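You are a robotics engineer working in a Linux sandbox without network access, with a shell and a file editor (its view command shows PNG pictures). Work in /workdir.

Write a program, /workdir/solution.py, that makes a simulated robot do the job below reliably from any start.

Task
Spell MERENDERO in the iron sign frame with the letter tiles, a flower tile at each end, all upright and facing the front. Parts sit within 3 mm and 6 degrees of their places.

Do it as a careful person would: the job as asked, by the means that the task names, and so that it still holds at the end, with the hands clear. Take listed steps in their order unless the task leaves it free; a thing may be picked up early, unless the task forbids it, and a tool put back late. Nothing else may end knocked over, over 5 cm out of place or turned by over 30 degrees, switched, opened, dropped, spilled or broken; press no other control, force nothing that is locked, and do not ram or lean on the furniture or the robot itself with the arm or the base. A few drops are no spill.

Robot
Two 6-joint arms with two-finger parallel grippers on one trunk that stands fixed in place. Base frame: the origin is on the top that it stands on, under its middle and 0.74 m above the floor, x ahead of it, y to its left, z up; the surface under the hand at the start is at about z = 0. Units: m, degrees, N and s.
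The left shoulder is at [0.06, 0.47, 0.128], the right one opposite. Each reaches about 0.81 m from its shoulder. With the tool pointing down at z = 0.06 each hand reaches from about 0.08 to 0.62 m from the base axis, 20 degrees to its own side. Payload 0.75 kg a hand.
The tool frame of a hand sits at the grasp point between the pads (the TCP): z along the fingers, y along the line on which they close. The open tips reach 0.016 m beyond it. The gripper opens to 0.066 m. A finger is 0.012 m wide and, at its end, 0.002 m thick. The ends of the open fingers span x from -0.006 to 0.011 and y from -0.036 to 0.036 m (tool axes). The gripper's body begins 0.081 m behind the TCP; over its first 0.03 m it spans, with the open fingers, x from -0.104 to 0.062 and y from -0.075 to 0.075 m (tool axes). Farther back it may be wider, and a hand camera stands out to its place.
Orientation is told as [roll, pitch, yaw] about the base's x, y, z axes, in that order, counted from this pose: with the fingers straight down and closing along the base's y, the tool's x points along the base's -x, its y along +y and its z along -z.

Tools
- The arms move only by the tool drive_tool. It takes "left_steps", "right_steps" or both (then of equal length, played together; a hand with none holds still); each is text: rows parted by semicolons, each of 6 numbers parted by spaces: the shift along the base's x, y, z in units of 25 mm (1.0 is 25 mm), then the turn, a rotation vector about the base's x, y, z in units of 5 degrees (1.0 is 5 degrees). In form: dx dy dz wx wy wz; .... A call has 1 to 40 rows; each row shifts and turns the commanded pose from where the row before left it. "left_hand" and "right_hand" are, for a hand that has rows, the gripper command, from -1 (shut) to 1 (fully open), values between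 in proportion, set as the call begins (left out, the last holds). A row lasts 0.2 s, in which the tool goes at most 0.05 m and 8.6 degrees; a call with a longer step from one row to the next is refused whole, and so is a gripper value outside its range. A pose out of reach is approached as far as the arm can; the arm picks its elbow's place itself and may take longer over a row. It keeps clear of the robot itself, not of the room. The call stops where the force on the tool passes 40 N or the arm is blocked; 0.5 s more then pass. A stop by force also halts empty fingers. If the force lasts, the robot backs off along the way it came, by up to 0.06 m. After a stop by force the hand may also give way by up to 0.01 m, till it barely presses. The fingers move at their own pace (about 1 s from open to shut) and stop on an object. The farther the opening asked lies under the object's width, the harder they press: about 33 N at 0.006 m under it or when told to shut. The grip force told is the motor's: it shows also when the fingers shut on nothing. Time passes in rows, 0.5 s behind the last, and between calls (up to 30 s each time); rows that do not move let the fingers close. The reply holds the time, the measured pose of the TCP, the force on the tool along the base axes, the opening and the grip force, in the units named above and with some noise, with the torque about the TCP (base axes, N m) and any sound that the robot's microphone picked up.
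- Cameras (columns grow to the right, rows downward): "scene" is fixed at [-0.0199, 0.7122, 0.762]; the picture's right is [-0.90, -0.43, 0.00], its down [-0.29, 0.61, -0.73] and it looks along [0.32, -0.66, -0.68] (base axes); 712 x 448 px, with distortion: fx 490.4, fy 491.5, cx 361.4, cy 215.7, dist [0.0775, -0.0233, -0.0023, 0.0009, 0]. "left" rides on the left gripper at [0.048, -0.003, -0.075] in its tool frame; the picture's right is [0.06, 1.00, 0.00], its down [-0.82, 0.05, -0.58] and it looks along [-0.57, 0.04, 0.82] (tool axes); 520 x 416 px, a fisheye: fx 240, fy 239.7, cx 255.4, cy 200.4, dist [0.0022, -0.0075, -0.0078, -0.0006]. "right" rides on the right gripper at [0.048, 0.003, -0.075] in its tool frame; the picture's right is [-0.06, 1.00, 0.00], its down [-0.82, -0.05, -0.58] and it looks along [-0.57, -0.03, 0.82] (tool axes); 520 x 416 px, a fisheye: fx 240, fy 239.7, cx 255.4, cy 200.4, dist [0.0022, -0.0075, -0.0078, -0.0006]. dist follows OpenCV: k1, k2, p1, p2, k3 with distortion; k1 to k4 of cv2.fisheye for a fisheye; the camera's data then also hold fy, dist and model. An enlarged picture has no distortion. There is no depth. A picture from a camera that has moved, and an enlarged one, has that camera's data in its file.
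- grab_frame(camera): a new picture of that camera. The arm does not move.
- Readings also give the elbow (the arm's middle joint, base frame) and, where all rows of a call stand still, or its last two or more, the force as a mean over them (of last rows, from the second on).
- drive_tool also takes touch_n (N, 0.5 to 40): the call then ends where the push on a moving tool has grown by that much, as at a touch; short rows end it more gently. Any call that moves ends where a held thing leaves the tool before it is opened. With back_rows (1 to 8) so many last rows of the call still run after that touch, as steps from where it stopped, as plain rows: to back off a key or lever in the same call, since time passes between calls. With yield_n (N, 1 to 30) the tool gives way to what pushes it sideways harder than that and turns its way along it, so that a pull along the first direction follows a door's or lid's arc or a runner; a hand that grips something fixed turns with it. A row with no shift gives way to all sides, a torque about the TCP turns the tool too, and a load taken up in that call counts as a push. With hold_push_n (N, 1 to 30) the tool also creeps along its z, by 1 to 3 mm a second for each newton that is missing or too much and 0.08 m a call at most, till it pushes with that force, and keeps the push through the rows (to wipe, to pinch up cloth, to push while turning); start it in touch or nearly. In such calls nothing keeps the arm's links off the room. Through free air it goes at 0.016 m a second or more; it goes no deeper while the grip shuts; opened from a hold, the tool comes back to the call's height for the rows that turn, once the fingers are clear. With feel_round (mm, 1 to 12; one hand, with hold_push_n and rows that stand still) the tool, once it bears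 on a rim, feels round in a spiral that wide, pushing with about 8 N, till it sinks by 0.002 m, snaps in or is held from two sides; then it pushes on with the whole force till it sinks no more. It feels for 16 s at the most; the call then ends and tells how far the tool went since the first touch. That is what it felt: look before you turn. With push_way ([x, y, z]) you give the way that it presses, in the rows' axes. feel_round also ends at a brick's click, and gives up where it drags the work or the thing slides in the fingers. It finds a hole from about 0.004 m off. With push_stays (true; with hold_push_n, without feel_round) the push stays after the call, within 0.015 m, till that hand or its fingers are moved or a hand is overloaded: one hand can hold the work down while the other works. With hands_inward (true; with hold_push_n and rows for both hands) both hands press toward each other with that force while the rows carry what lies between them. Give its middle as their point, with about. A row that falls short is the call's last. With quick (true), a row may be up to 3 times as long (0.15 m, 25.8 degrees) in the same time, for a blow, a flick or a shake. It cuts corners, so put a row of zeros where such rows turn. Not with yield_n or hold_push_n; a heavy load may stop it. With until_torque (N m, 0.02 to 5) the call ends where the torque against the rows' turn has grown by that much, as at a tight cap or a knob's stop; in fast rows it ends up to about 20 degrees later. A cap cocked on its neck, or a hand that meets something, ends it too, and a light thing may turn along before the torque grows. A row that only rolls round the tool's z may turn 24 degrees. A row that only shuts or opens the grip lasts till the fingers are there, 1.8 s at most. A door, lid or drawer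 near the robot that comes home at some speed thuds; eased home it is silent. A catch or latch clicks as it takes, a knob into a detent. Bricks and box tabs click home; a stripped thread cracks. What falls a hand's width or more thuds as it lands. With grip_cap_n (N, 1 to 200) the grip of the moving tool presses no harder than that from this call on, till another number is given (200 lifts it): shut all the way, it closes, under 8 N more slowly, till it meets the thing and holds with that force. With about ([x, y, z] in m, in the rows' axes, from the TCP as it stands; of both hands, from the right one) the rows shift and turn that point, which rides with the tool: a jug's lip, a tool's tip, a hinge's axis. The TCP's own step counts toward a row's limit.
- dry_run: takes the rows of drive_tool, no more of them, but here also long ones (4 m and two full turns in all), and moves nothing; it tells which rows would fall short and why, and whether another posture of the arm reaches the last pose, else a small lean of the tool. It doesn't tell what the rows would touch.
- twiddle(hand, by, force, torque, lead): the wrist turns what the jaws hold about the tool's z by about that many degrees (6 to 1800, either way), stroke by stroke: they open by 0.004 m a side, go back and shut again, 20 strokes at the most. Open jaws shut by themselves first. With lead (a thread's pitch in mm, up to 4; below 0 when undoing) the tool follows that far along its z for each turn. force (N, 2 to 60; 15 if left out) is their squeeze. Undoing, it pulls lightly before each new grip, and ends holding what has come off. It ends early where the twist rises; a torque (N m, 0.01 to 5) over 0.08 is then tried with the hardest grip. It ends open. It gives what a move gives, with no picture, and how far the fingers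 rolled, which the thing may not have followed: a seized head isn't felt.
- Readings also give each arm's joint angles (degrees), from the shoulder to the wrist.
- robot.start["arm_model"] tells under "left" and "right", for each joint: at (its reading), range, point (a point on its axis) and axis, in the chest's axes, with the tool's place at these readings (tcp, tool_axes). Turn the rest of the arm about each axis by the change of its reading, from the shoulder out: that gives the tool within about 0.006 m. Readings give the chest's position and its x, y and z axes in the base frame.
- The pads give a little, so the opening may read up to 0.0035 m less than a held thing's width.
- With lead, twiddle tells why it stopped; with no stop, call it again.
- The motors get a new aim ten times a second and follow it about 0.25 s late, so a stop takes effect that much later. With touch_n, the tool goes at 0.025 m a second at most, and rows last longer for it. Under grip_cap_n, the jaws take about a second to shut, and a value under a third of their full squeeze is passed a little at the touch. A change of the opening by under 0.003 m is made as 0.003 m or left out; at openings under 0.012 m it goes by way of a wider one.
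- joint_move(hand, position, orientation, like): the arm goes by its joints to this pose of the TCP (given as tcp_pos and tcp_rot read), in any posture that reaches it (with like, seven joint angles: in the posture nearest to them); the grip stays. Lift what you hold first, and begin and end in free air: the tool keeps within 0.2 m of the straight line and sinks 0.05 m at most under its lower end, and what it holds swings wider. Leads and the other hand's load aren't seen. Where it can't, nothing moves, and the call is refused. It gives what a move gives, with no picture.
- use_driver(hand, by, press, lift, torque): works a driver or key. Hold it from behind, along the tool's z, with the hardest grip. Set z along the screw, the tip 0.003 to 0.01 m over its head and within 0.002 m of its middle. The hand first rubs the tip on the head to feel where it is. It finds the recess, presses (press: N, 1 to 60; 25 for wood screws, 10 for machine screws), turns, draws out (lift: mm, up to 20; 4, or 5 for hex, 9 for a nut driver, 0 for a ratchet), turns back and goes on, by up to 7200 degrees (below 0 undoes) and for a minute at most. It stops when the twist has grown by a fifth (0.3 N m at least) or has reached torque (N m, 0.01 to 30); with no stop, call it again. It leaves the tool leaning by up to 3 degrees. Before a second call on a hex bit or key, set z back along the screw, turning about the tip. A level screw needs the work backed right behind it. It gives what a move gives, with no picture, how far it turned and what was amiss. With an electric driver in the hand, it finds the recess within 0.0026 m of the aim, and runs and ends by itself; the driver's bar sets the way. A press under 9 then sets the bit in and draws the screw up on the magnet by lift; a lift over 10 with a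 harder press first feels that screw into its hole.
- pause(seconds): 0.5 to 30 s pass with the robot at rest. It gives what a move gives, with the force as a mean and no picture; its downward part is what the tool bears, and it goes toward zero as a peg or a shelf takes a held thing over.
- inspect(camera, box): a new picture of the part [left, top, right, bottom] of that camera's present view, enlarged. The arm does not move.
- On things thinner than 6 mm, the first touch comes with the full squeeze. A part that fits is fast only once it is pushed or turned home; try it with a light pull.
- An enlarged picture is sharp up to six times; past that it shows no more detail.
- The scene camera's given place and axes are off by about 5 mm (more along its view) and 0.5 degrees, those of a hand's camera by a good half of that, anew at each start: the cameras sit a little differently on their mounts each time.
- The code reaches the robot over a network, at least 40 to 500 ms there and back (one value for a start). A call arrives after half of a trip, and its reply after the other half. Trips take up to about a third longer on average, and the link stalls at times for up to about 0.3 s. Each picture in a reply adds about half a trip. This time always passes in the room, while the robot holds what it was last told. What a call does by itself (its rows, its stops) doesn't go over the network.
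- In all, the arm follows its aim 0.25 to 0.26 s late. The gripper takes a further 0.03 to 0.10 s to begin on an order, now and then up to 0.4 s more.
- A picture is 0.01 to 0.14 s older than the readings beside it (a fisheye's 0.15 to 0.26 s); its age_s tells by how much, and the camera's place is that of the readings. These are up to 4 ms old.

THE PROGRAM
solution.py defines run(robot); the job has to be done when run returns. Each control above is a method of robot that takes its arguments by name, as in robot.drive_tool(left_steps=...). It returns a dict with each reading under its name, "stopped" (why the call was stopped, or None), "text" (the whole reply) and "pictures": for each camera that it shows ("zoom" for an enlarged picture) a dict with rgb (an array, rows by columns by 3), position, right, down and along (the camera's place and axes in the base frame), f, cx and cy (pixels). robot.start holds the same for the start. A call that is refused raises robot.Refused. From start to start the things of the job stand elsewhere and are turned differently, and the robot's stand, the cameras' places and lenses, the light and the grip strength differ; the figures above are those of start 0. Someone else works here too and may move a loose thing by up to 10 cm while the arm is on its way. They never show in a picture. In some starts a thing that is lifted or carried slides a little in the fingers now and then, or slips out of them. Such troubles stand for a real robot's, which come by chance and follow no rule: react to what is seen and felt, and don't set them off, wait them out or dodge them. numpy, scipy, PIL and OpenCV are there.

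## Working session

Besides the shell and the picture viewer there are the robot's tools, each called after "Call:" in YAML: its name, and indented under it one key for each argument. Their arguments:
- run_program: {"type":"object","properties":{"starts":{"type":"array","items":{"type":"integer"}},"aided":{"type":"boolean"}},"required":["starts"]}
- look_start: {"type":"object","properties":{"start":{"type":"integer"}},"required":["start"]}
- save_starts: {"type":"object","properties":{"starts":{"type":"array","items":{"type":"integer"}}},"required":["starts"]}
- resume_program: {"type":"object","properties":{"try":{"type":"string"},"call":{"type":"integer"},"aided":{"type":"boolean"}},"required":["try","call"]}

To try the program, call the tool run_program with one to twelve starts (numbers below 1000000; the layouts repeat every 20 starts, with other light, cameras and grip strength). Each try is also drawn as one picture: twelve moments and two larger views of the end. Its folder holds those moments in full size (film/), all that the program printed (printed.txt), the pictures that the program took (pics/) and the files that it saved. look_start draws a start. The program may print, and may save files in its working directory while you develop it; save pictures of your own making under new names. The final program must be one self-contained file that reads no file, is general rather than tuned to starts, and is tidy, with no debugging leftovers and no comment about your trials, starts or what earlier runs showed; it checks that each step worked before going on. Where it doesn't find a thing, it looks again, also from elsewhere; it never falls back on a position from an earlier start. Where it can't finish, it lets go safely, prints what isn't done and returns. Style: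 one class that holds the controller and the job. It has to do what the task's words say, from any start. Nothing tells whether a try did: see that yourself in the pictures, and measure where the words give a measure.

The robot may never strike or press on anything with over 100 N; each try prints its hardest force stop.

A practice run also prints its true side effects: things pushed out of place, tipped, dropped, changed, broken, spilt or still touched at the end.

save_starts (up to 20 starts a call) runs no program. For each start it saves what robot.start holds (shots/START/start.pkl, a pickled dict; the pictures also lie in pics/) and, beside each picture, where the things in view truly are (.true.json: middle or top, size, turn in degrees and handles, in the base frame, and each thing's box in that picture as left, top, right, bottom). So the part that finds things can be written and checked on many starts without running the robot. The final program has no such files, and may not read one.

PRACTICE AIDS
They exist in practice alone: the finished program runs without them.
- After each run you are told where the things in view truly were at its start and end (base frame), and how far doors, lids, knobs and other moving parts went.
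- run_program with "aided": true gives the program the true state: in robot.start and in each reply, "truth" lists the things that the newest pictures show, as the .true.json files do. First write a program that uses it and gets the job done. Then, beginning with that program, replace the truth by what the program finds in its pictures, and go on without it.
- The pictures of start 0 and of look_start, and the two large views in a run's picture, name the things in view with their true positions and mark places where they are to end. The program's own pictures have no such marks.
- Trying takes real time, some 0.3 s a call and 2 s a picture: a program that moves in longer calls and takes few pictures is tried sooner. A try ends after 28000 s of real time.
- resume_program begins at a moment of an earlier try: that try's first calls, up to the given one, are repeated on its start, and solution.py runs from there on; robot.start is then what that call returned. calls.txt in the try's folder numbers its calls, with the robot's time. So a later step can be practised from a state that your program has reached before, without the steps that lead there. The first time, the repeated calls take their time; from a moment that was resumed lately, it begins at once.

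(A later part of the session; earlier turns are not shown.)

View /workdir/pics/m0.png

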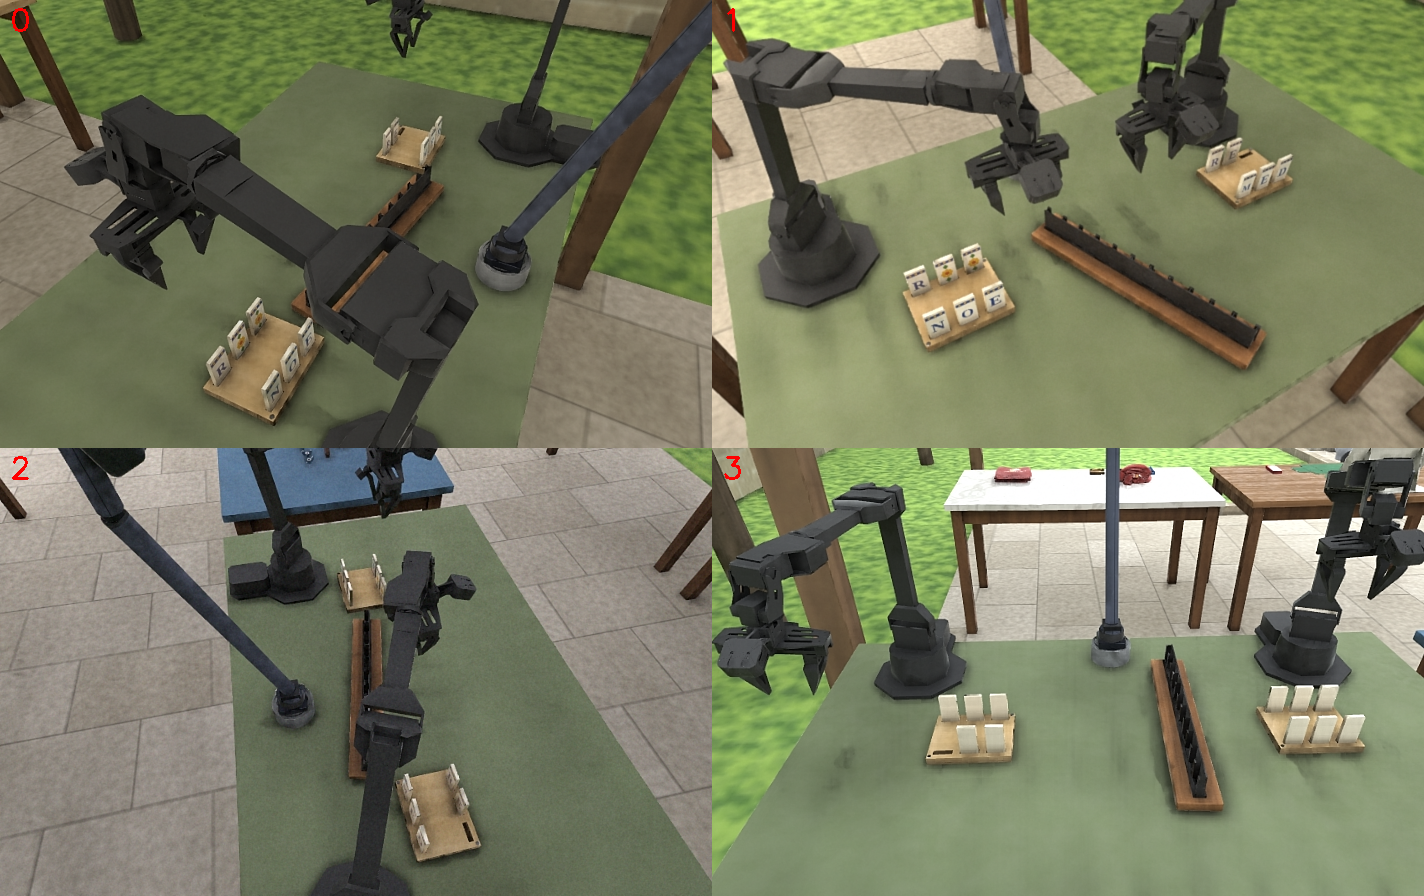

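View /workdir/pics/m4.png

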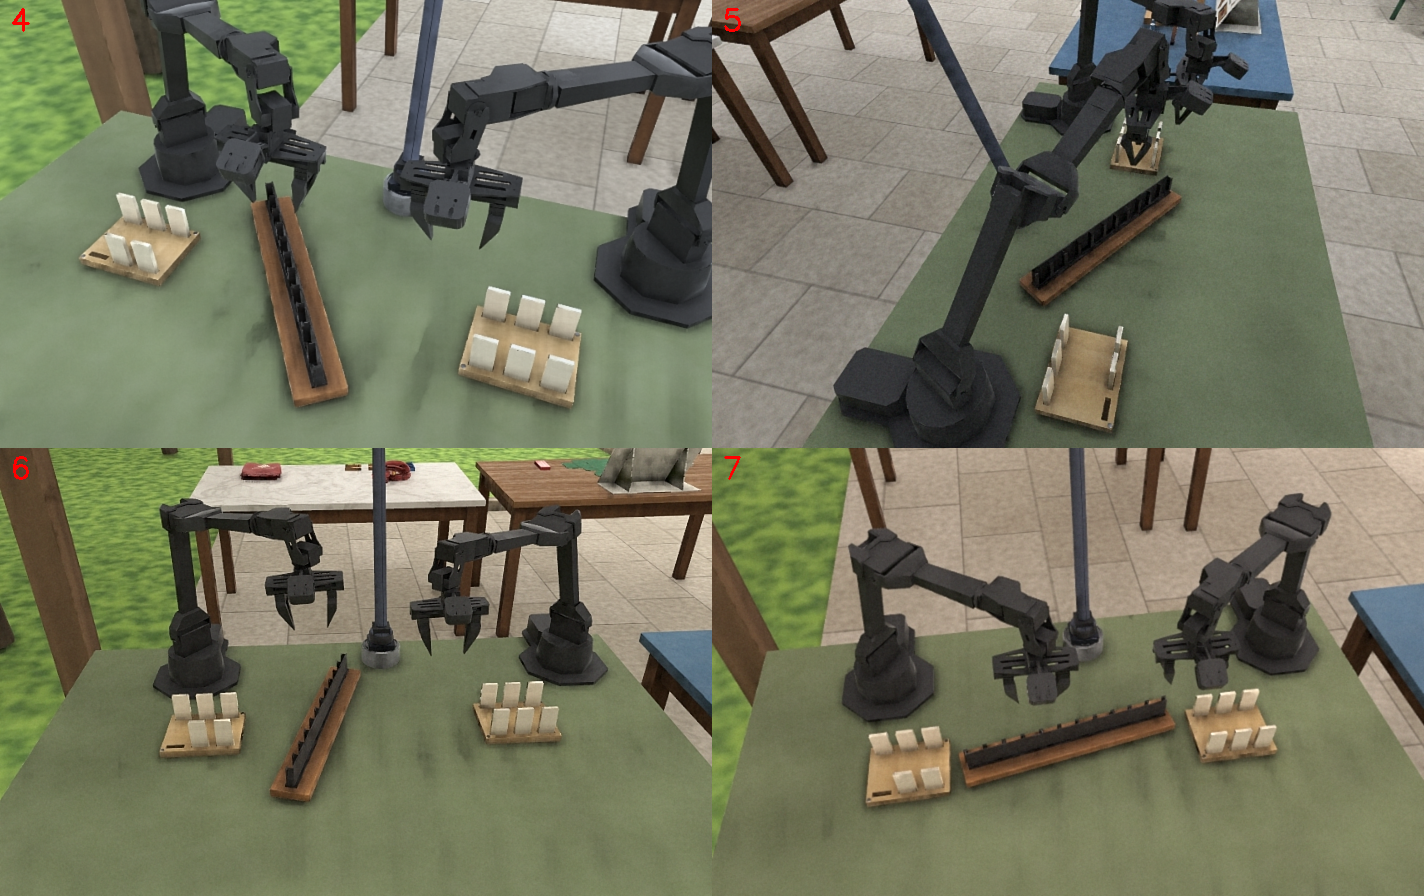

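View /workdir/pics/m8.png

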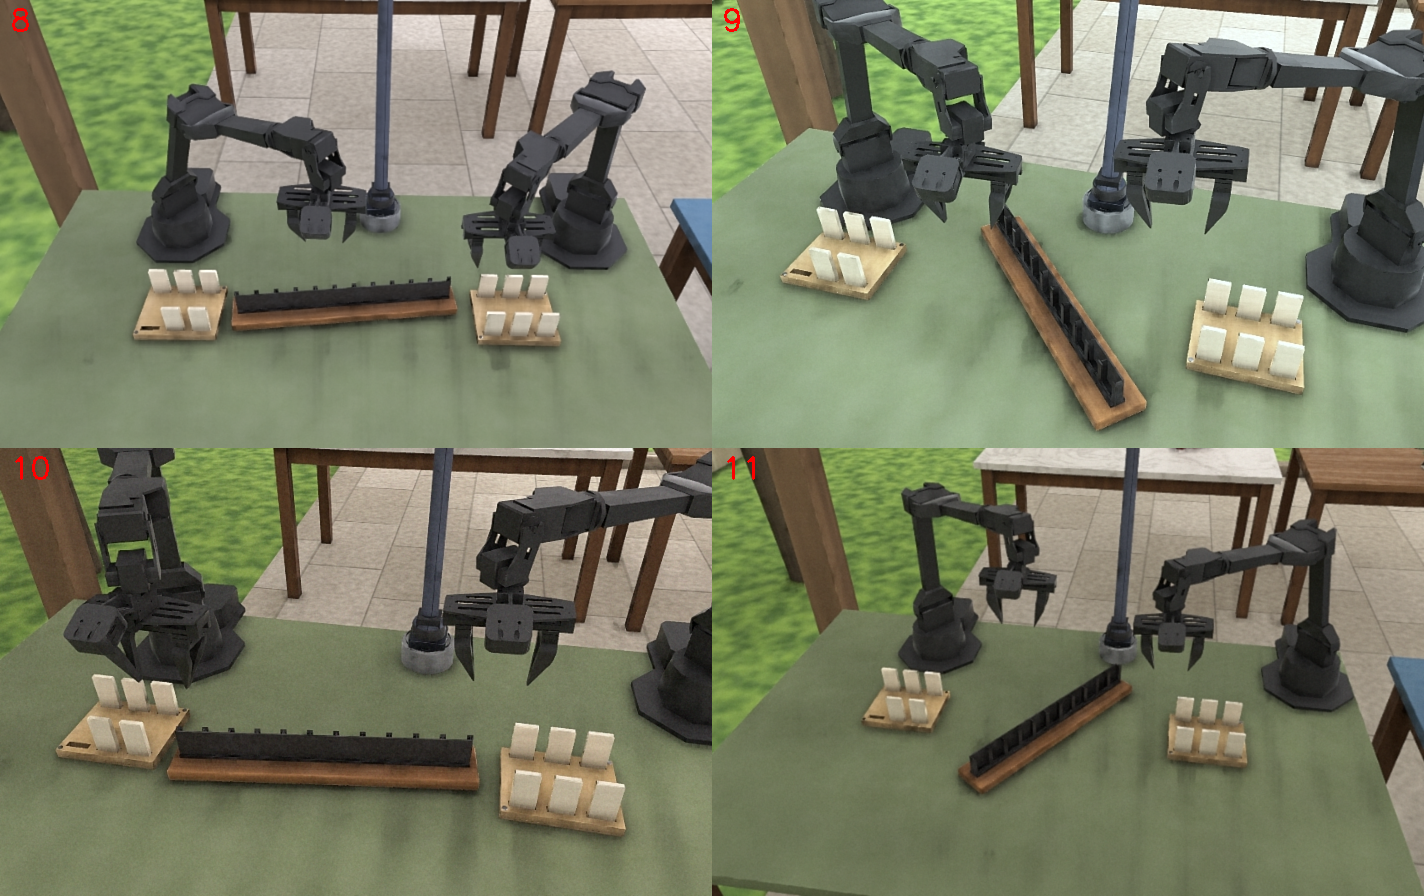

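View /workdir/pics/m12.png

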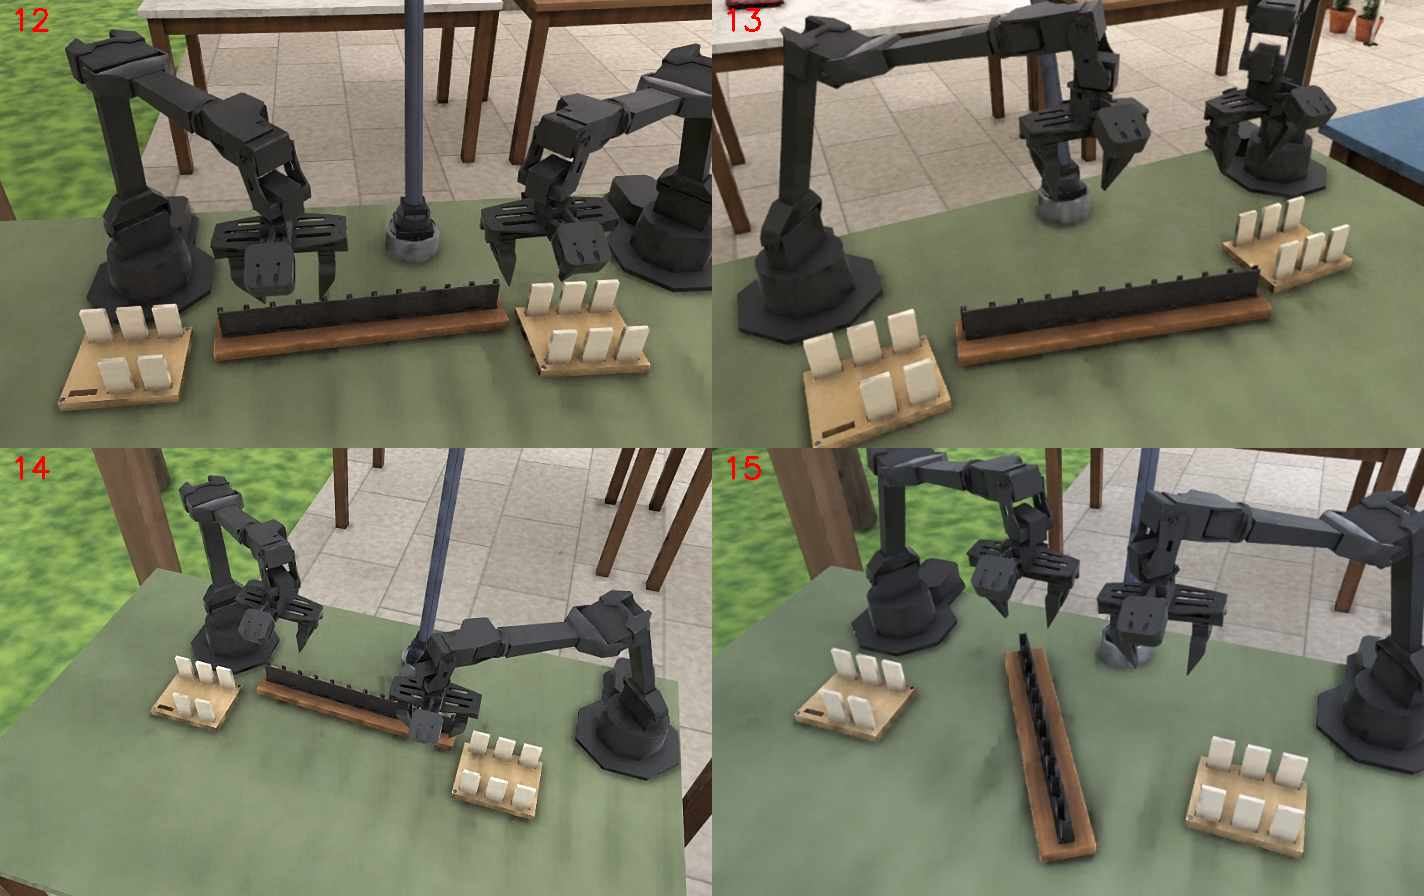

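View /workdir/pics/m16.png

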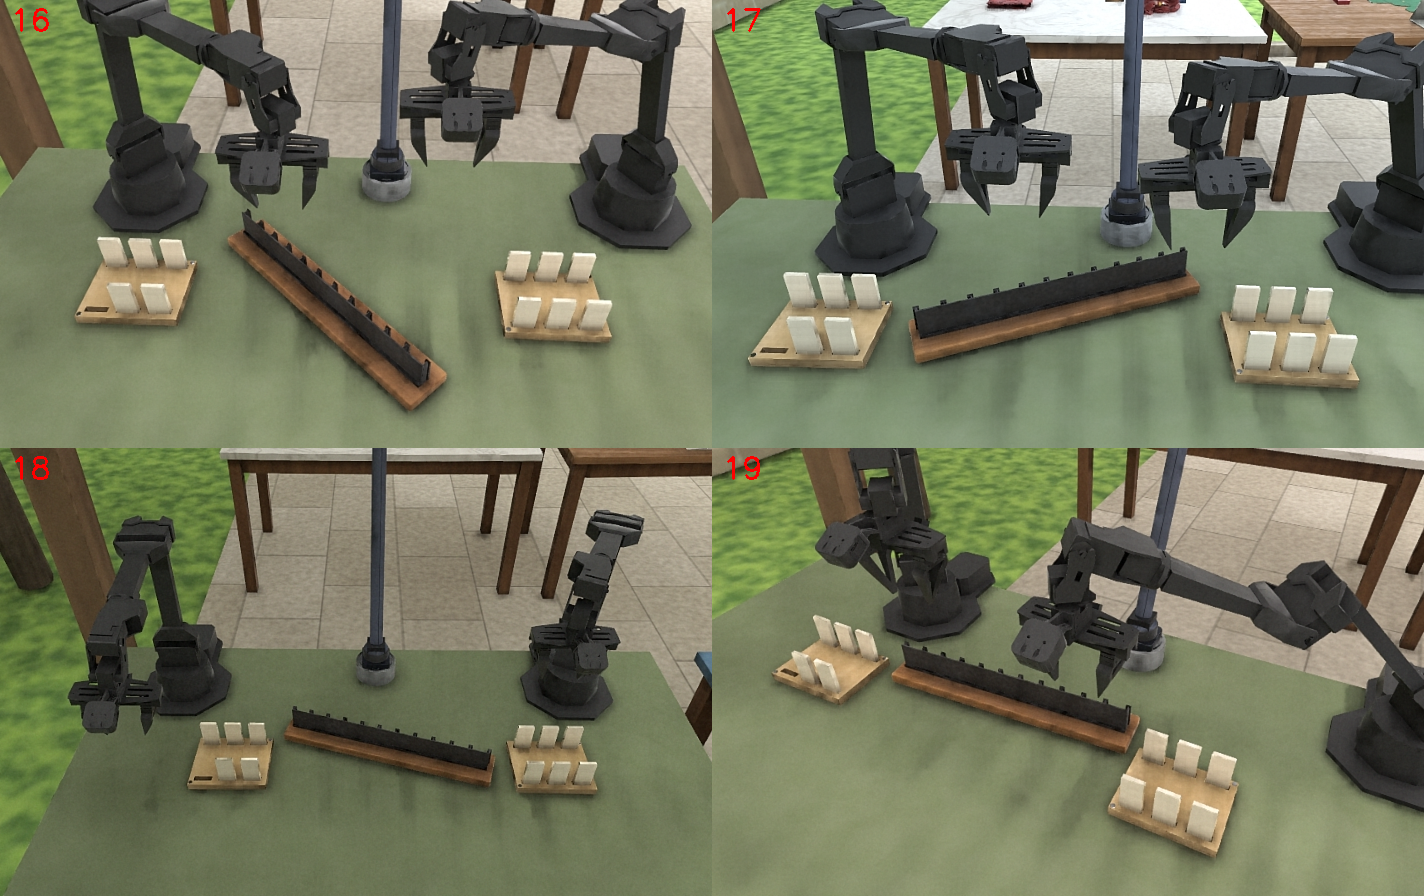

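```bash
cd /workdir && cat > solution.py <<'E'
import numpy as np, json, pickle, os, sys, time
def run(robot):
    print(os.getcwd(), sys.version)
    print([m for m in dir(robot) if not m.startswith('_')])
    tr=robot.start.get('truth')
    print(type(tr), tr)
    things = tr if isinstance(tr,list) else tr.get('things', tr)
    for t in things:
        if t['name']=='iron sign frame':
            fb=t.get('box')
    st=json.dumps(tr)
    cam=robot.start['pictures']['scene']
    def proj(p):
        d=np.array(p)-cam['position']
        z=d@cam['along']
        return cam['cx']+cam['f']*(d@cam['right'])/z, cam['cy']+cam['f']*(d@cam['down'])/z
    fr=[t for t in things if t['name']=='iron sign frame'][0]
    a=np.radians(fr['yaw']); u=np.array([np.cos(a),np.sin(a),0])
    pts=[np.array(fr['centre'])+u*s for s in (-0.19,0,0.19)]
    tl=np.array([t['centre'] for t in things if 'tile' in t['name']])
    pts+= [tl[tl[:,1]>0].mean(0), tl[tl[:,1]<0].mean(0)]
    for p in pts:
        x,y=proj(p)
        r=robot.inspect(camera='scene',box=[int(x-60),int(y-45),int(x+60),int(y+45)])
        print(r['text'])
        print({k:(v if k!='rgb' else v.shape) for k,v in r['pictures']['zoom'].items()}, list(r.keys()))
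    r=robot.inspect(camera='left',box=[130,0,390,208])
    print({k:(v if k!='rgb' else v.shape) for k,v in r['pictures']['zoom'].items()}, list(r.keys()))
    r=robot.drive_tool(left_steps='0 0 0.5 0 0 0;0 0 0 0 0 0')
    print(r['text'], list(r['pictures'].keys()), list(r.keys()))
    r=robot.dry_run(left_steps='0 -20 0 0 0 0;0 -10 0 0 0 0')
    print(r)
E
```

```text
(no output)
```

Call:
run_program:
  starts: [1,11]
  aided: true

```text
start 1: the program ran to its end; ended at 3 s after 8 calls; force stops 0; side effects: none; picture: runs/003_start1/film.png
truly, at the start (base frame, m): iron sign frame middle [0.418, 0.033, 0.036], turned -158.0 degrees; flower tile middle [0.24, -0.275, 0.042], turned 90.0 degrees; letter tile middle [0.34, 0.363, 0.042], turned 90.0 degrees; letter tile middle [0.34, -0.223, 0.042], turned 90.0 degrees; letter tile middle [0.24, -0.327, 0.042], turned 90.0 degrees; letter tile middle [0.24, 0.415, 0.042], turned 90.0 degrees; letter tile middle [0.34, -0.327, 0.042], turned 90.0 degrees; letter tile middle [0.34, 0.467, 0.042], turned 90.0 degrees; letter tile middle [0.34, 0.415, 0.042], turned 90.0 degrees; letter tile middle [0.24, 0.363, 0.042], turned 90.0 degrees; letter tile middle [0.34, -0.275, 0.042], turned 90.0 degrees; flower tile middle [0.24, -0.223, 0.042], turned 90.0 degrees
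truly, at the end (base frame, m): iron sign frame middle [0.418, 0.033, 0.036], turned -158.0 degrees; flower tile middle [0.24, -0.275, 0.042], turned 90.0 degrees; letter tile middle [0.34, 0.363, 0.042], turned 90.0 degrees; letter tile middle [0.34, -0.223, 0.042], turned 90.0 degrees; letter tile middle [0.24, -0.327, 0.042], turned 90.0 degrees; letter tile middle [0.24, 0.415, 0.042], turned 90.0 degrees; letter tile middle [0.34, -0.327, 0.042], turned 90.0 degrees; letter tile middle [0.34, 0.467, 0.042], turned 90.0 degrees; letter tile middle [0.34, 0.415, 0.042], turned 90.0 degrees; letter tile middle [0.24, 0.363, 0.042], turned 90.0 degrees; letter tile middle [0.34, -0.275, 0.042], turned 90.0 degrees; flower tile middle [0.24, -0.223, 0.042], turned 90.0 degrees
', 'text', 'clock', 'left_tcp_pos', 'left_tcp_rot', 'left_contact_force', 'left_torque', 'left_gripper_width', 'left_grasp_force', 'left_joint angles', 'left_elbow', 'right_tcp_pos', 'right_tcp_rot', 'right_contact_force', 'right_torque', 'right_gripper_width', 'right_grasp_force', 'right_joint angles', 'right_elbow', "left joints allow a turn about the tool's z of", 'chest position', 'chest axes', 'truth', 'pictures']
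{'stopped': None, 'text': 'left hand would fall short: row 1, 2 (row 1: the arm is stretched; short by 0.412 m and 0.0 degrees; no clear posture reaches the last pose from here)', 'left hand would fall short': 'row 1, 2 (row 1: the arm is stretched; short by 0.412 m and 0.0 degrees; no clear posture reaches the last pose from here)', 'truth': [{'name': 'iron sign frame', 'centre': [0.418, 0.033, 0.036], 'size': [0.468, 0.08, 0.072], 'yaw': -158.0, 'tilt': 0, 'foot_top_z': [0.0, 0.072]}, {'name': 'flower tile', 'centre': [0.24, -0.275, 0.042], 'size': [0.035, 0.008, 0.075], 'yaw': 90.0, 'tilt': 0, 'foot_top_z': [0.004, 0.079]}, {'name': 'letter tile', 'centre': [0.34, 0.363, 0.042], 'size': [0.035, 0.008, 0.075], 'yaw': 90.0, 'tilt': 0, 'foot_top_z': [0.004, 0.079]}, {'name': 'letter tile', 'centre': [0.34, -0.223, 0.042], 'size': [0.035, 0.008, 0.075], 'yaw': 90.0, 'tilt': 0, 'foot_top_z': [0.004, 0.079]}, {'name': 'letter tile', 'centre': [0.24, -0.327, 0.042], 'size': [0.035, 0.008, 0.075], 'yaw': 90.0, 'tilt': 0, 'foot_top_z': [0.004, 0.079]}, {'name': 'letter tile', 'centre': [0.24, 0.415, 0.042], 'size': [0.035, 0.008, 0.075], 'yaw': 90.0, 'tilt': 0, 'foot_top_z': [0.004, 0.079]}, {'name': 'letter tile', 'centre': [0.34, -0.327, 0.042], 'size': [0.035, 0.008, 0.075], 'yaw': 90.0, 'tilt': 0, 'foot_top_z': [0.004, 0.079]}, {'name': 'letter tile', 'centre': [0.34, 0.467, 0.042], 'size': [0.035, 0.008, 0.075], 'yaw': 90.0, 'tilt': 0, 'foot_top_z': [0.004, 0.079]}, {'name': 'letter tile', 'centre': [0.34, 0.415, 0.042], 'size': [0.035, 0.008, 0.075], 'yaw': 90.0, 'tilt': 0, 'foot_top_z': [0.004, 0.079]}, {'name': 'letter tile', 'centre': [0.24, 0.363, 0.042], 'size': [0.035, 0.008, 0.075], 'yaw': 90.0, 'tilt': 0, 'foot_top_z': [0.004, 0.079]}, {'name': 'letter tile', 'centre':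 [0.34, -0.275, 0.042], 'size': [0.035, 0.008, 0.075], 'yaw': 90.0, 'tilt': 0, 'foot_top_z': [0.004, 0.079]}, {'name': 'flower tile', 'centre': [0.24, -0.223, 0.042], 'size': [0.035, 0.008, 0.075], 'yaw': 90.0, 'tilt': 0, 'foot_top_z': [0.004, 0.079]}], 'pictures': {}}

start 11: the program ran to its end; ended at 4 s after 8 calls; force stops 0; side effects: none; picture: runs/003_start11/film.png
truly, at the start (base frame, m): iron sign frame middle [0.326, -0.117, 0.036], turned 144.0 degrees; flower tile middle [0.36, 0.225, 0.042], turned -90.0 degrees; letter tile middle [0.26, -0.413, 0.042], turned -90.0 degrees; letter tile middle [0.26, 0.173, 0.042], turned -90.0 degrees; letter tile middle [0.36, 0.277, 0.042], turned -90.0 degrees; letter tile middle [0.36, -0.465, 0.042], turned -90.0 degrees; letter tile middle [0.26, 0.277, 0.042], turned -90.0 degrees; letter tile middle [0.26, -0.517, 0.042], turned -90.0 degrees; letter tile middle [0.26, -0.465, 0.042], turned -90.0 degrees; letter tile middle [0.36, -0.413, 0.042], turned -90.0 degrees; letter tile middle [0.26, 0.225, 0.042], turned -90.0 degrees; flower tile middle [0.36, 0.173, 0.042], turned -90.0 degrees
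truly, at the end (base frame, m): iron sign frame middle [0.326, -0.117, 0.036], turned 144.0 degrees; flower tile middle [0.36, 0.225, 0.042], turned -90.0 degrees; letter tile middle [0.26, -0.413, 0.042], turned -90.0 degrees; letter tile middle [0.26, 0.173, 0.042], turned -90.0 degrees; letter tile middle [0.36, 0.277, 0.042], turned -90.0 degrees; letter tile middle [0.36, -0.465, 0.042], turned -90.0 degrees; letter tile middle [0.26, 0.277, 0.042], turned -90.0 degrees; letter tile middle [0.26, -0.517, 0.042], turned -90.0 degrees; letter tile middle [0.26, -0.465, 0.042], turned -90.0 degrees; letter tile middle [0.36, -0.413, 0.042], turned -90.0 degrees; letter tile middle [0.26, 0.225, 0.042], turned -90.0 degrees; flower tile middle [0.36, 0.173, 0.042], turned -90.0 degrees
xt', 'clock', 'left_tcp_pos', 'left_tcp_rot', 'left_contact_force', 'left_torque', 'left_gripper_width', 'left_grasp_force', 'left_joint angles', 'left_elbow', 'right_tcp_pos', 'right_tcp_rot', 'right_contact_force', 'right_torque', 'right_gripper_width', 'right_grasp_force', 'right_joint angles', 'right_elbow', "left joints allow a turn about the tool's z of", 'chest position', 'chest axes', 'truth', 'pictures']
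{'stopped': None, 'text': 'left hand would fall short: row 1, 2 (row 1: the arm is stretched; short by 0.4 m and 0.0 degrees; no clear posture reaches the last pose from here)', 'left hand would fall short': 'row 1, 2 (row 1: the arm is stretched; short by 0.4 m and 0.0 degrees; no clear posture reaches the last pose from here)', 'truth': [{'name': 'iron sign frame', 'centre': [0.326, -0.117, 0.036], 'size': [0.468, 0.08, 0.072], 'yaw': 144.0, 'tilt': 0, 'foot_top_z': [0.0, 0.072]}, {'name': 'flower tile', 'centre': [0.36, 0.225, 0.042], 'size': [0.035, 0.008, 0.075], 'yaw': -90.0, 'tilt': 0, 'foot_top_z': [0.004, 0.079]}, {'name': 'letter tile', 'centre': [0.26, -0.413, 0.042], 'size': [0.035, 0.008, 0.075], 'yaw': -90.0, 'tilt': 0, 'foot_top_z': [0.004, 0.079]}, {'name': 'letter tile', 'centre': [0.26, 0.173, 0.042], 'size': [0.035, 0.008, 0.075], 'yaw': -90.0, 'tilt': 0, 'foot_top_z': [0.004, 0.079]}, {'name': 'letter tile', 'centre': [0.36, 0.277, 0.042], 'size': [0.035, 0.008, 0.075], 'yaw': -90.0, 'tilt': 0, 'foot_top_z': [0.004, 0.079]}, {'name': 'letter tile', 'centre': [0.36, -0.465, 0.042], 'size': [0.035, 0.008, 0.075], 'yaw': -90.0, 'tilt': 0, 'foot_top_z': [0.004, 0.079]}, {'name': 'letter tile', 'centre': [0.26, 0.277, 0.042], 'size': [0.035, 0.008, 0.075], 'yaw': -90.0, 'tilt': 0, 'foot_top_z': [0.004, 0.079]}, {'name': 'letter tile', 'centre': [0.26, -0.517, 0.042], 'size': [0.035, 0.008, 0.075], 'yaw': -90.0, 'tilt': 0, 'foot_top_z': [0.004, 0.079]}, {'name': 'letter tile', 'centre': [0.26, -0.465, 0.042], 'size': [0.035, 0.008, 0.075], 'yaw': -90.0, 'tilt': 0, 'foot_top_z': [0.004, 0.079]}, {'name': 'letter tile', 'centre': [0.36, -0.413, 0.042], 'size': [0.035, 0.008, 0.075], 'yaw': -90.0, 'tilt': 0, 'foot_top_z': [0.004, 0.079]}, {'name': 'letter tile',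 'centre': [0.26, 0.225, 0.042], 'size': [0.035, 0.008, 0.075], 'yaw': -90.0, 'tilt': 0, 'foot_top_z': [0.004, 0.079]}, {'name': 'flower tile', 'centre': [0.36, 0.173, 0.042], 'size': [0.035, 0.008, 0.075], 'yaw': -90.0, 'tilt': 0, 'foot_top_z': [0.004, 0.079]}], 'pictures': {}}
```

```bash
cd /workdir && ls -R runs/003_start1; cut -c1-700 runs/003_start1/printed.txt | head -90; cat runs/003_start1/calls.txt
```

```text
runs/003_start1:
calls.txt
film
film.png
pics
printed.txt
solution.py

runs/003_start1/film:
00_0s.png
01_0s.png
02_0s.png
03_0s.png
04_0s.png
05_0s.png
06_3s.png
07_3s.png
08_3s.png
09_3s.png
10_3s.png
11_3s.png

runs/003_start1/pics:
000_left.json
000_left.png
000_right.json
000_right.png
000_scene.json
000_scene.png
001_zoom.json
001_zoom.png
002_zoom.json
002_zoom.png
003_zoom.json
003_zoom.png
004_zoom.json
004_zoom.png
005_zoom.json
005_zoom.png
006_zoom.json
006_zoom.png
/workdir/runs/003_start1 3.13.15 (main, Aug  5 2026, 12:25:43) [GCC 15.3.0]
['Refused', 'start']
<class 'list'> [{'name': 'iron sign frame', 'centre': [0.418, 0.033, 0.036], 'size': [0.468, 0.08, 0.072], 'yaw': -158.0, 'tilt': 0, 'foot_top_z': [0.0, 0.072]}, {'name': 'flower tile', 'centre': [0.24, -0.275, 0.042], 'size': [0.035, 0.008, 0.075], 'yaw': 90.0, 'tilt': 0, 'foot_top_z': [0.004, 0.079]}, {'name': 'letter tile', 'centre': [0.34, 0.363, 0.042], 'size': [0.035, 0.008, 0.075], 'yaw': 90.0, 'tilt': 0, 'foot_top_z': [0.004, 0.079]}, {'name': 'letter tile', 'centre': [0.34, -0.223, 0.042], 'size': [0.035, 0.008, 0.075], 'yaw': 90.0, 'tilt': 0, 'foot_top_z': [0.004, 0.079]}, {'name': 'letter tile', 'centre': [0.24, -0.327, 0.042], 'size': [0.035, 0.008, 0.075], 'yaw': 90.0, 'tilt': 0
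5.02 times; it has an f, cx and cy of its own
{'position': array([ 0.8721, -0.3748,  0.7907]), 'right': array([0.4951, 0.8688, 0.    ]), 'down': array([ 0.6236, -0.3554, -0.6963]), 'along': array([-0.6049,  0.3447, -0.7178]), 'f': 2575.1, 'cx': -450.6, 'cy': -304.0, 'age_s': 0.099, 'rgb': (449, 712, 3)} ['stopped', 'text', '5.02 times; it has an f, cx and cy of its own', 'truth', 'pictures']
5.01 times; it has an f, cx and cy of its own
{'position': array([ 0.8721, -0.3748,  0.7907]), 'right': array([0.4951, 0.8688, 0.    ]), 'down': array([ 0.6236, -0.3554, -0.6963]), 'along': array([-0.6049,  0.3447, -0.7178]), 'f': 2565.6, 'cx': 14.2, 'cy': -31.6, 'age_s': 0.051, 'rgb': (449, 712, 3)} ['stopped', 'text', '5.01 times; it has an f, cx and cy of its own', 'truth', 'pictures']
5.00 times; it has an f, cx and cy of its own
{'position': array([ 0.8721, -0.3748,  0.7907]), 'right': array([0.4951, 0.8688, 0.    ]), 'down': array([ 0.6236, -0.3554, -0.6963]), 'along': array([-0.6049,  0.3447, -0.7178]), 'f': 2563.3, 'cx': 407.9, 'cy': 192.7, 'age_s': 0.071, 'rgb': (449, 712, 3)} ['stopped', 'text', '5.00 times; it has an f, cx and cy of its own', 'truth', 'pictures']
5.03 times; it has an f, cx and cy of its own
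{'position': array([ 0.8721, -0.3748,  0.7907]), 'right': array([0.4951, 0.8688, 0.    ]), 'down': array([ 0.6236, -0.3554, -0.6963]), 'along': array([-0.6049,  0.3447, -0.7178]), 'f': 2577.5, 'cx': -510.7, 'cy': 475.9, 'age_s': 0.09, 'rgb': (449, 712, 3)} ['stopped', 'text', '5.03 times; it has an f, cx and cy of its own', 'truth', 'pictures']
5.01 times; it has an f, cx and cy of its own
{'position': array([ 0.8721, -0.3748,  0.7907]), 'right': array([0.4951, 0.8688, 0.    ]), 'down': array([ 0.6236, -0.3554, -0.6963]), 'along': array([-0.6049,  0.3447, -0.7178]), 'f': 2568.0, 'cx': 915.6, 'cy': -111.2, 'age_s': 0.042, 'rgb': (449, 712, 3)} ['stopped', 'text', '5.01 times; it has an f, cx and cy of its own', 'truth', 'pictures']
{'position': array([0.2856, 0.112 , 0.2953]), 'right': array([-0.0561,  0.9984,  0.0146]), 'down': array([0.8225, 0.038 , 0.5675]), 'along': array([ 0.566 ,  0.0438, -0.8232]), 'f': 299.4, 'cx': 246.8, 'cy': 458.1, 'age_s': 0.208, 'rgb': (520, 520, 3)} ['stopped', 'text', '1.25 times; it has an f, cx and cy of its own', 'truth', 'pictures']
clock: 2.3
left_tcp_pos: [0.332, 0.1169, 0.2344]
left_tcp_rot: [0.6, 0.5, -0.2]
left_contact_force: [-7.5, 11.0, -7.9]
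left_torque: [-0.25, -0.29, 0.03]
left_gripper_width: 0.0659
left_grasp_force: 0.2
left_joint angles: [52.4, 18.4, 0.0, 63.9, 0.1, 98.5, 52.2]
left_elbow: [0.1519, 0.3499, 0.3941]
right_tcp_pos: [0.321, -0.1465, 0.2215]
right_tcp_rot: [-0.7, 0.6, 0.2]
right_contact_force: [-0.1, 0.9, 0.3]
right_torque: [0.05, -0.18, -0.01]
right_gripper_width: 0.0659
right_grasp_force: 0.1
right_joint angles: [51.1, 11.7, 0.0, 76.1, 0.0, 93.1, 50.8]
right_elbow: [0.1351, -0.377, 0.41]
left joints allow a turn about the tool's z of: [220.0, -120.0]
chest position: [0.0, -0.0002, 0.128]
chest axes: [[1.0, 0.0, 0.0], [0.0, 1.0, 0.0], [0.0, 0.0, 1.0]] [] ['stopped', 'text', 'clock', 'left_tcp_pos', 'left_tcp_rot', 'left_contact_force', 'left_torque', 'left_gripper_width', 'left_grasp_force', 'left_joint angles', 'left_elbow', 'right_tcp_pos', 'right_tcp_rot', 'right_contact_force', 'right_torque', 'right_gripper_width', 'right_grasp_force', 'right_joint angles', 'right_elbow', "left joints allow a turn about the tool's z of", 'chest position', 'chest axes', 'truth', 'pictures']
{'stopped': None, 'text': 'left hand would fall short: row 1, 2 (row 1: the arm is stretched; short by 0.412 m and 0.0 degrees; no clear posture reaches the last pose from here)', 'left hand would fall short': 'row 1, 2 (row 1: the arm is stretched; short by 0.412 m and 0.0 degrees; no clear posture reaches the last pose from here)', 'truth': [{'name': 'iron sign frame', 'centre': [0.418, 0.033, 0.036], 'size': [0.468, 0.08, 0.072], 'yaw': -158.0, 'tilt': 0, 'foot_top_z': [0.0, 0.072]}, {'name': 'flower tile', 'centre': [0.24, -0.275, 0.042], 'size': [0.035, 0.008, 0.075], 'yaw': 90.0, 'tilt': 0, 'foot_top_z': [0.004, 0.079]}, {'name': 'letter tile', 'centre': [0.34, 0.363, 0.042], 'size': [
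1 0.1 s inspect
2 0.3 s inspect
3 0.6 s inspect
4 0.8 s inspect
5 1.0 s inspect
6 1.2 s inspect
7 2.3 s drive_tool
8 2.5 s dry_run
```

View /workdir/runs/003_start11/film.png

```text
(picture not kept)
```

```bash
cd /workdir && cat > mont.py <<'E'
import sys, cv2, numpy as np
def mont(files, out, cols=2, w=None, labels=True):
    ims=[cv2.imread(f) if isinstance(f,str) else f for f in files]
    if w: ims=[cv2.resize(i,(w,int(i.shape[0]*w/i.shape[1])),interpolation=cv2.INTER_AREA if w<i.shape[1] else cv2.INTER_CUBIC) for i in ims]
    H=max(i.shape[0] for i in ims); W=max(i.shape[1] for i in ims)
    rows=(len(ims)+cols-1)//cols
    M=np.zeros((H*rows,W*cols,3),np.uint8)
    for k,i in enumerate(ims):
        i=i.copy()
        if labels and isinstance(files[k],str): cv2.putText(i,files[k].split('/')[-1][:-4],(3,14),0,0.45,(0,0,255),1)
        M[k//cols*H:k//cols*H+i.shape[0],k%cols*W:k%cols*W+i.shape[1]]=i
    cv2.imwrite(out,M)
if __name__=='__main__':
    mont(sys.argv[4:],sys.argv[1],int(sys.argv[2]),int(sys.argv[3]) or None)
E
python3 mont.py pics/a.png 2 0 runs/003_start11/pics/00[1-3]_zoom.png runs/003_start1/pics/00[1345]_zoom.png runs/003_start11/pics/005_zoom.png
```

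```text
(no output)
```

View /workdir/pics/a.png

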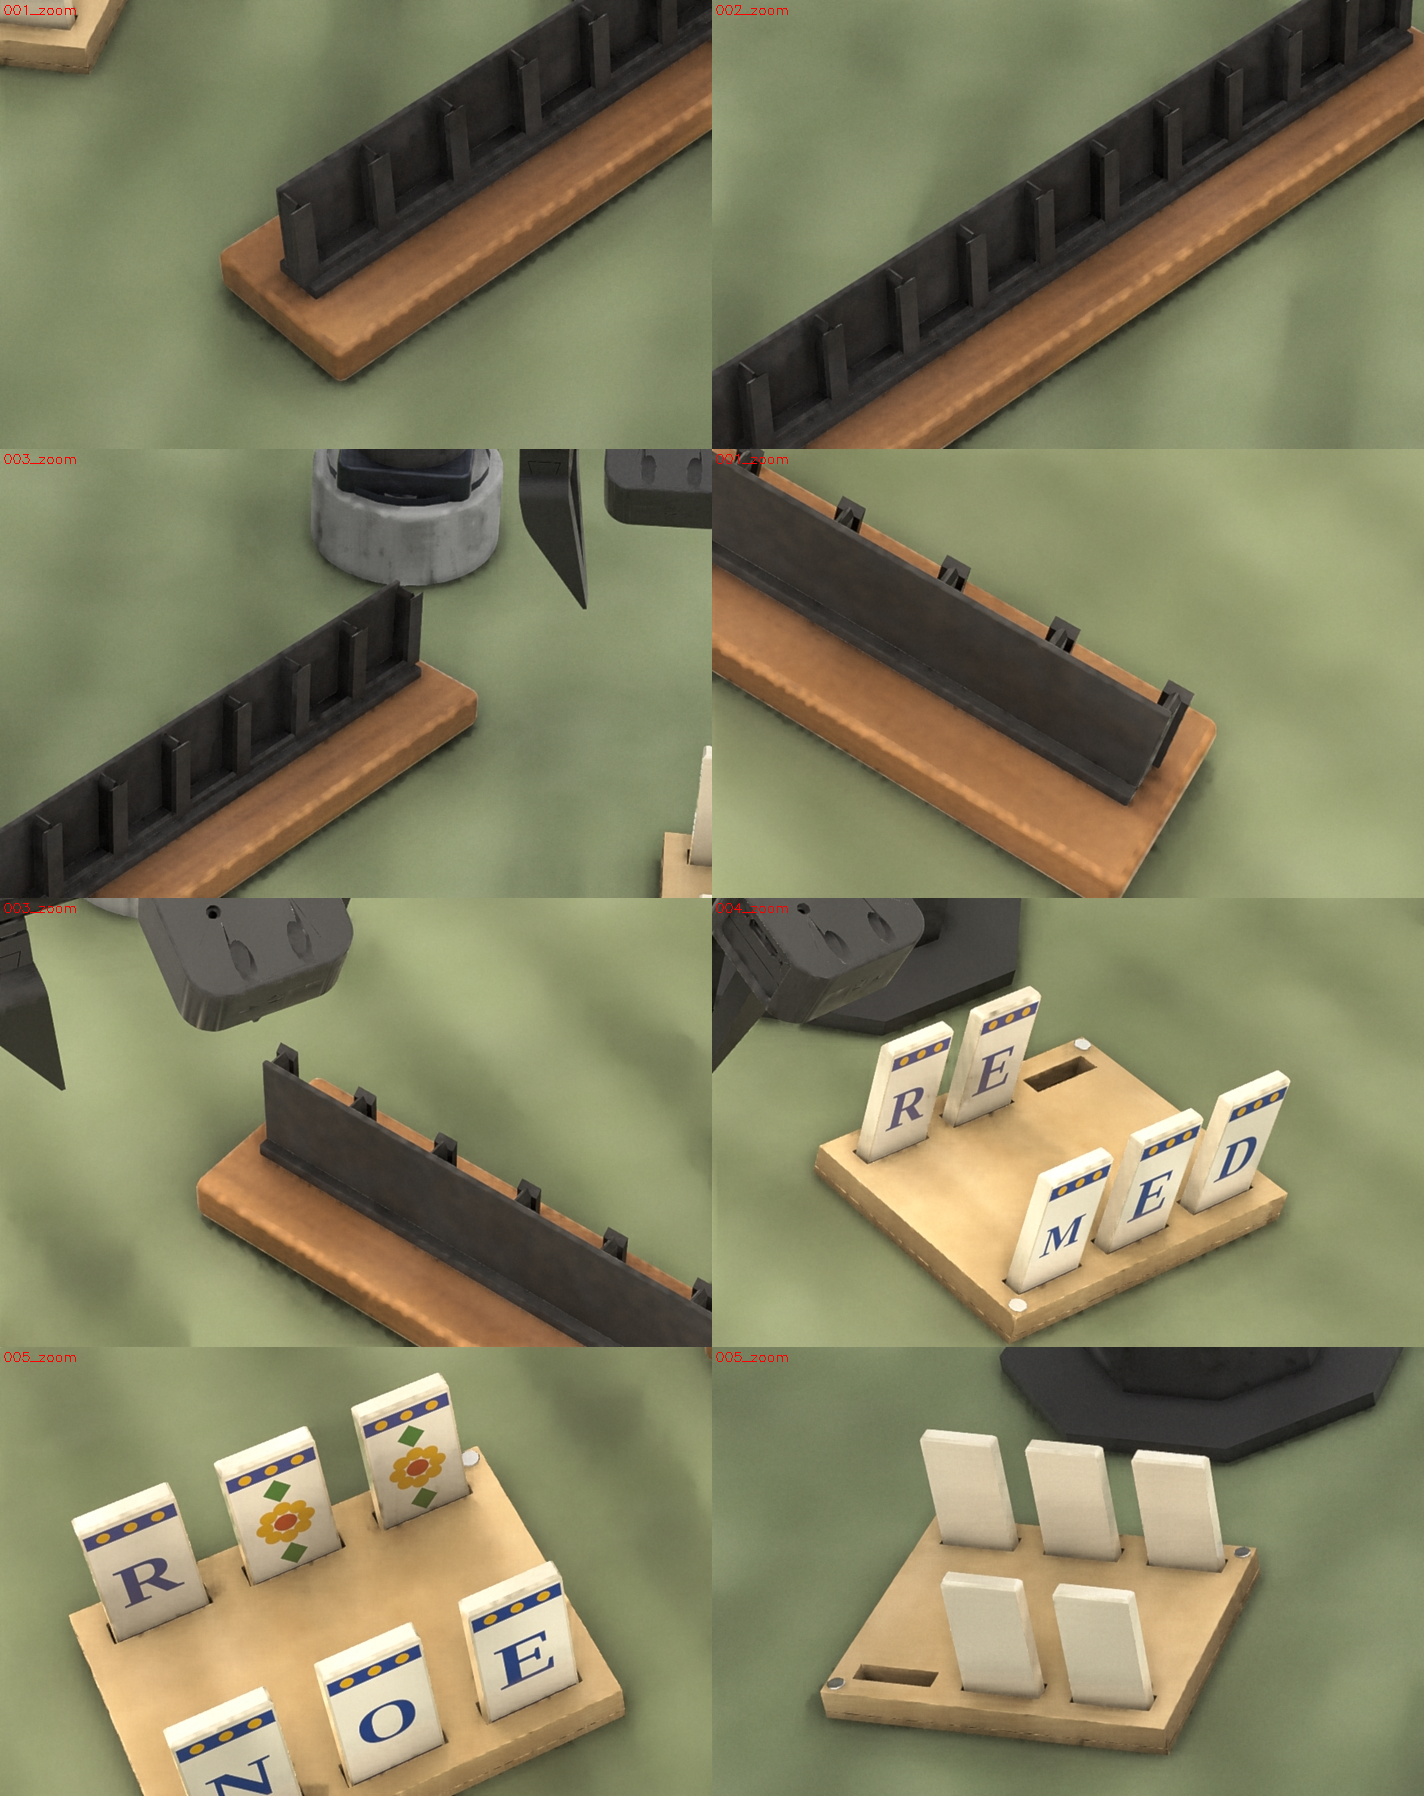

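```bash
mkdir -p /workdir/dev && cd /workdir && cat > dev/lib.py <<'E'
import numpy as np, pickle, cv2
from scipy.spatial.transform import Rotation as Rot
R0=np.diag([-1.,1,-1])
def T(R=np.eye(3),p=(0,0,0)):
    M=np.eye(4); M[:3,:3]=R; M[:3,3]=p; return M
def rpy(r,p,y): return Rot.from_euler('xyz',[r,p,y],degrees=True).as_matrix()
def pose(r,h): return T(rpy(*r[h+'_tcp_rot'])@R0, r[h+'_tcp_pos'])
def rv(R): return Rot.from_matrix(R).as_rotvec()
def ex(v): return Rot.from_rotvec(v).as_matrix()
def campose(p): return T(np.c_[p['right'],p['down'],p['along']],p['position'])
class Dev:
    def __init__(s,robot):
        s.r=robot; s.last=robot.start; s.log=[('start',{},robot.start)]
        s.cmd={h:pose(robot.start,h) for h in('left','right')}
    def call(s,name,**k):
        r=getattr(s.r,name)(**k); s.log.append((name,k,r))
        if 'left_tcp_pos' in r: s.last=r
        return r
    def rows(s,A,B,v=0.025,w=6,still=1):
        dp=B[:3,3]-A[:3,3]; dw=np.degrees(rv(B[:3,:3]@A[:3,:3].T))
        n=max(1,int(np.ceil(max(np.linalg.norm(dp)/v,np.linalg.norm(dw)/w))))
        row=' '.join('%.4f'%x for x in np.r_[dp/0.025/n,dw/5/n])
        return [row]*n+['0 0 0 0 0 0']*still
    def go(s,h,B,v=0.025,w=6,still=1,quiet=False,**k):
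        rows=s.rows(s.cmd[h],B,v,w,still)
        while rows:
            r=s.call('drive_tool',**{h+'_steps':';'.join(rows[:40])},**k); rows=rows[40:]
        s.cmd[h]=B.copy()
        M=pose(r,h)
        if not quiet: print(h,'cmd',B[:3,3].round(4),'err mm',((M[:3,3]-B[:3,3])*1e3).round(1),'deg',np.degrees(rv(M[:3,:3]@B[:3,:3].T)).round(1),'F',r[h+'_contact_force'],'q',r[h+'_joint angles'],r['stopped'] or '')
        return r
    def grip(s,h,g,**k):
        return s.call('drive_tool',**{h+'_steps':'0 0 0 0 0 0',h+'_hand':g},**k)
    def pic(s,h): return s.call('grab_frame',camera=h)
    def save(s,name='log.pkl'): pickle.dump(s.log,open(name,'wb'))
def down(p,yaw=0,pitch=0,roll=0): return T(rpy(roll,pitch,yaw)@R0,p)
E
cat > solution.py <<'E'
import sys; sys.path.insert(0,'/workdir/dev')
from lib import *
import time
def run(robot):
    d=Dev(robot)
    th=robot.start['truth']
    fr=[t for t in th if t['name']=='iron sign frame'][0]
    t0=time.time()
    d.go('right',down([0.3,-0.45,0.25]))
    c=np.array(fr['centre']); a=np.radians(fr['yaw']); u=np.array([np.cos(a),np.sin(a),0]); n=np.array([-u[1],u[0],0])
    h='left'
    for p,yaw,pitch in [((0.2,0.275,0.16),0,0),((0.25,0.275,0.14),0,0),((0.17,0.275,0.14),0,-20),((0.26,0.275,0.14),-90,0),((0.26,0.275,0.11),-90,0),((0.36,0.275,0.11),-90,0),((0.36,0.275,0.11),90,0),((0.26,0.275,0.11),90,0)]:
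        d.go(h,down(p,yaw,pitch)); d.pic(h)
    for s,o,z,yaw in [(-0.16,0,0.2,90),(-0.16,0,0.12,90),(-0.16,0.04,0.12,90),(-0.16,-0.04,0.12,90),(-0.08,0,0.12,90),(-0.08,0,0.12,0),(-0.16,0,0.12,0),(-0.16,-0.05,0.12,0),(-0.16,0,0.12,-90),(-0.08,0,0.12,-90)]:
        p=c+u*s+n*o; p[2]=z
        d.go(h,down(p,yaw+fr['yaw']+90)); d.pic(h)
        if z<0.15 and s==-0.16: d.call('inspect',camera=h,box=[190,20,320,150])
    print('small steps')
    B=d.cmd[h].copy()
    for ax in range(3):
        for st in [1,1,1,1,2,2,-1,-1,-1,-1,-2,-2]:
            B[ax,3]+=st*1e-3; d.go(h,B,still=0)
    d.go(h,down((0.3,0.2,0.2),0))
    print(d.grip(h,-1)['text']); d.pic(h)
    print(d.grip(h,-0.3)['left_gripper_width']); d.pic(h)
    print('real',time.time()-t0)
    d.save()
E
```

```text
(no output)
```

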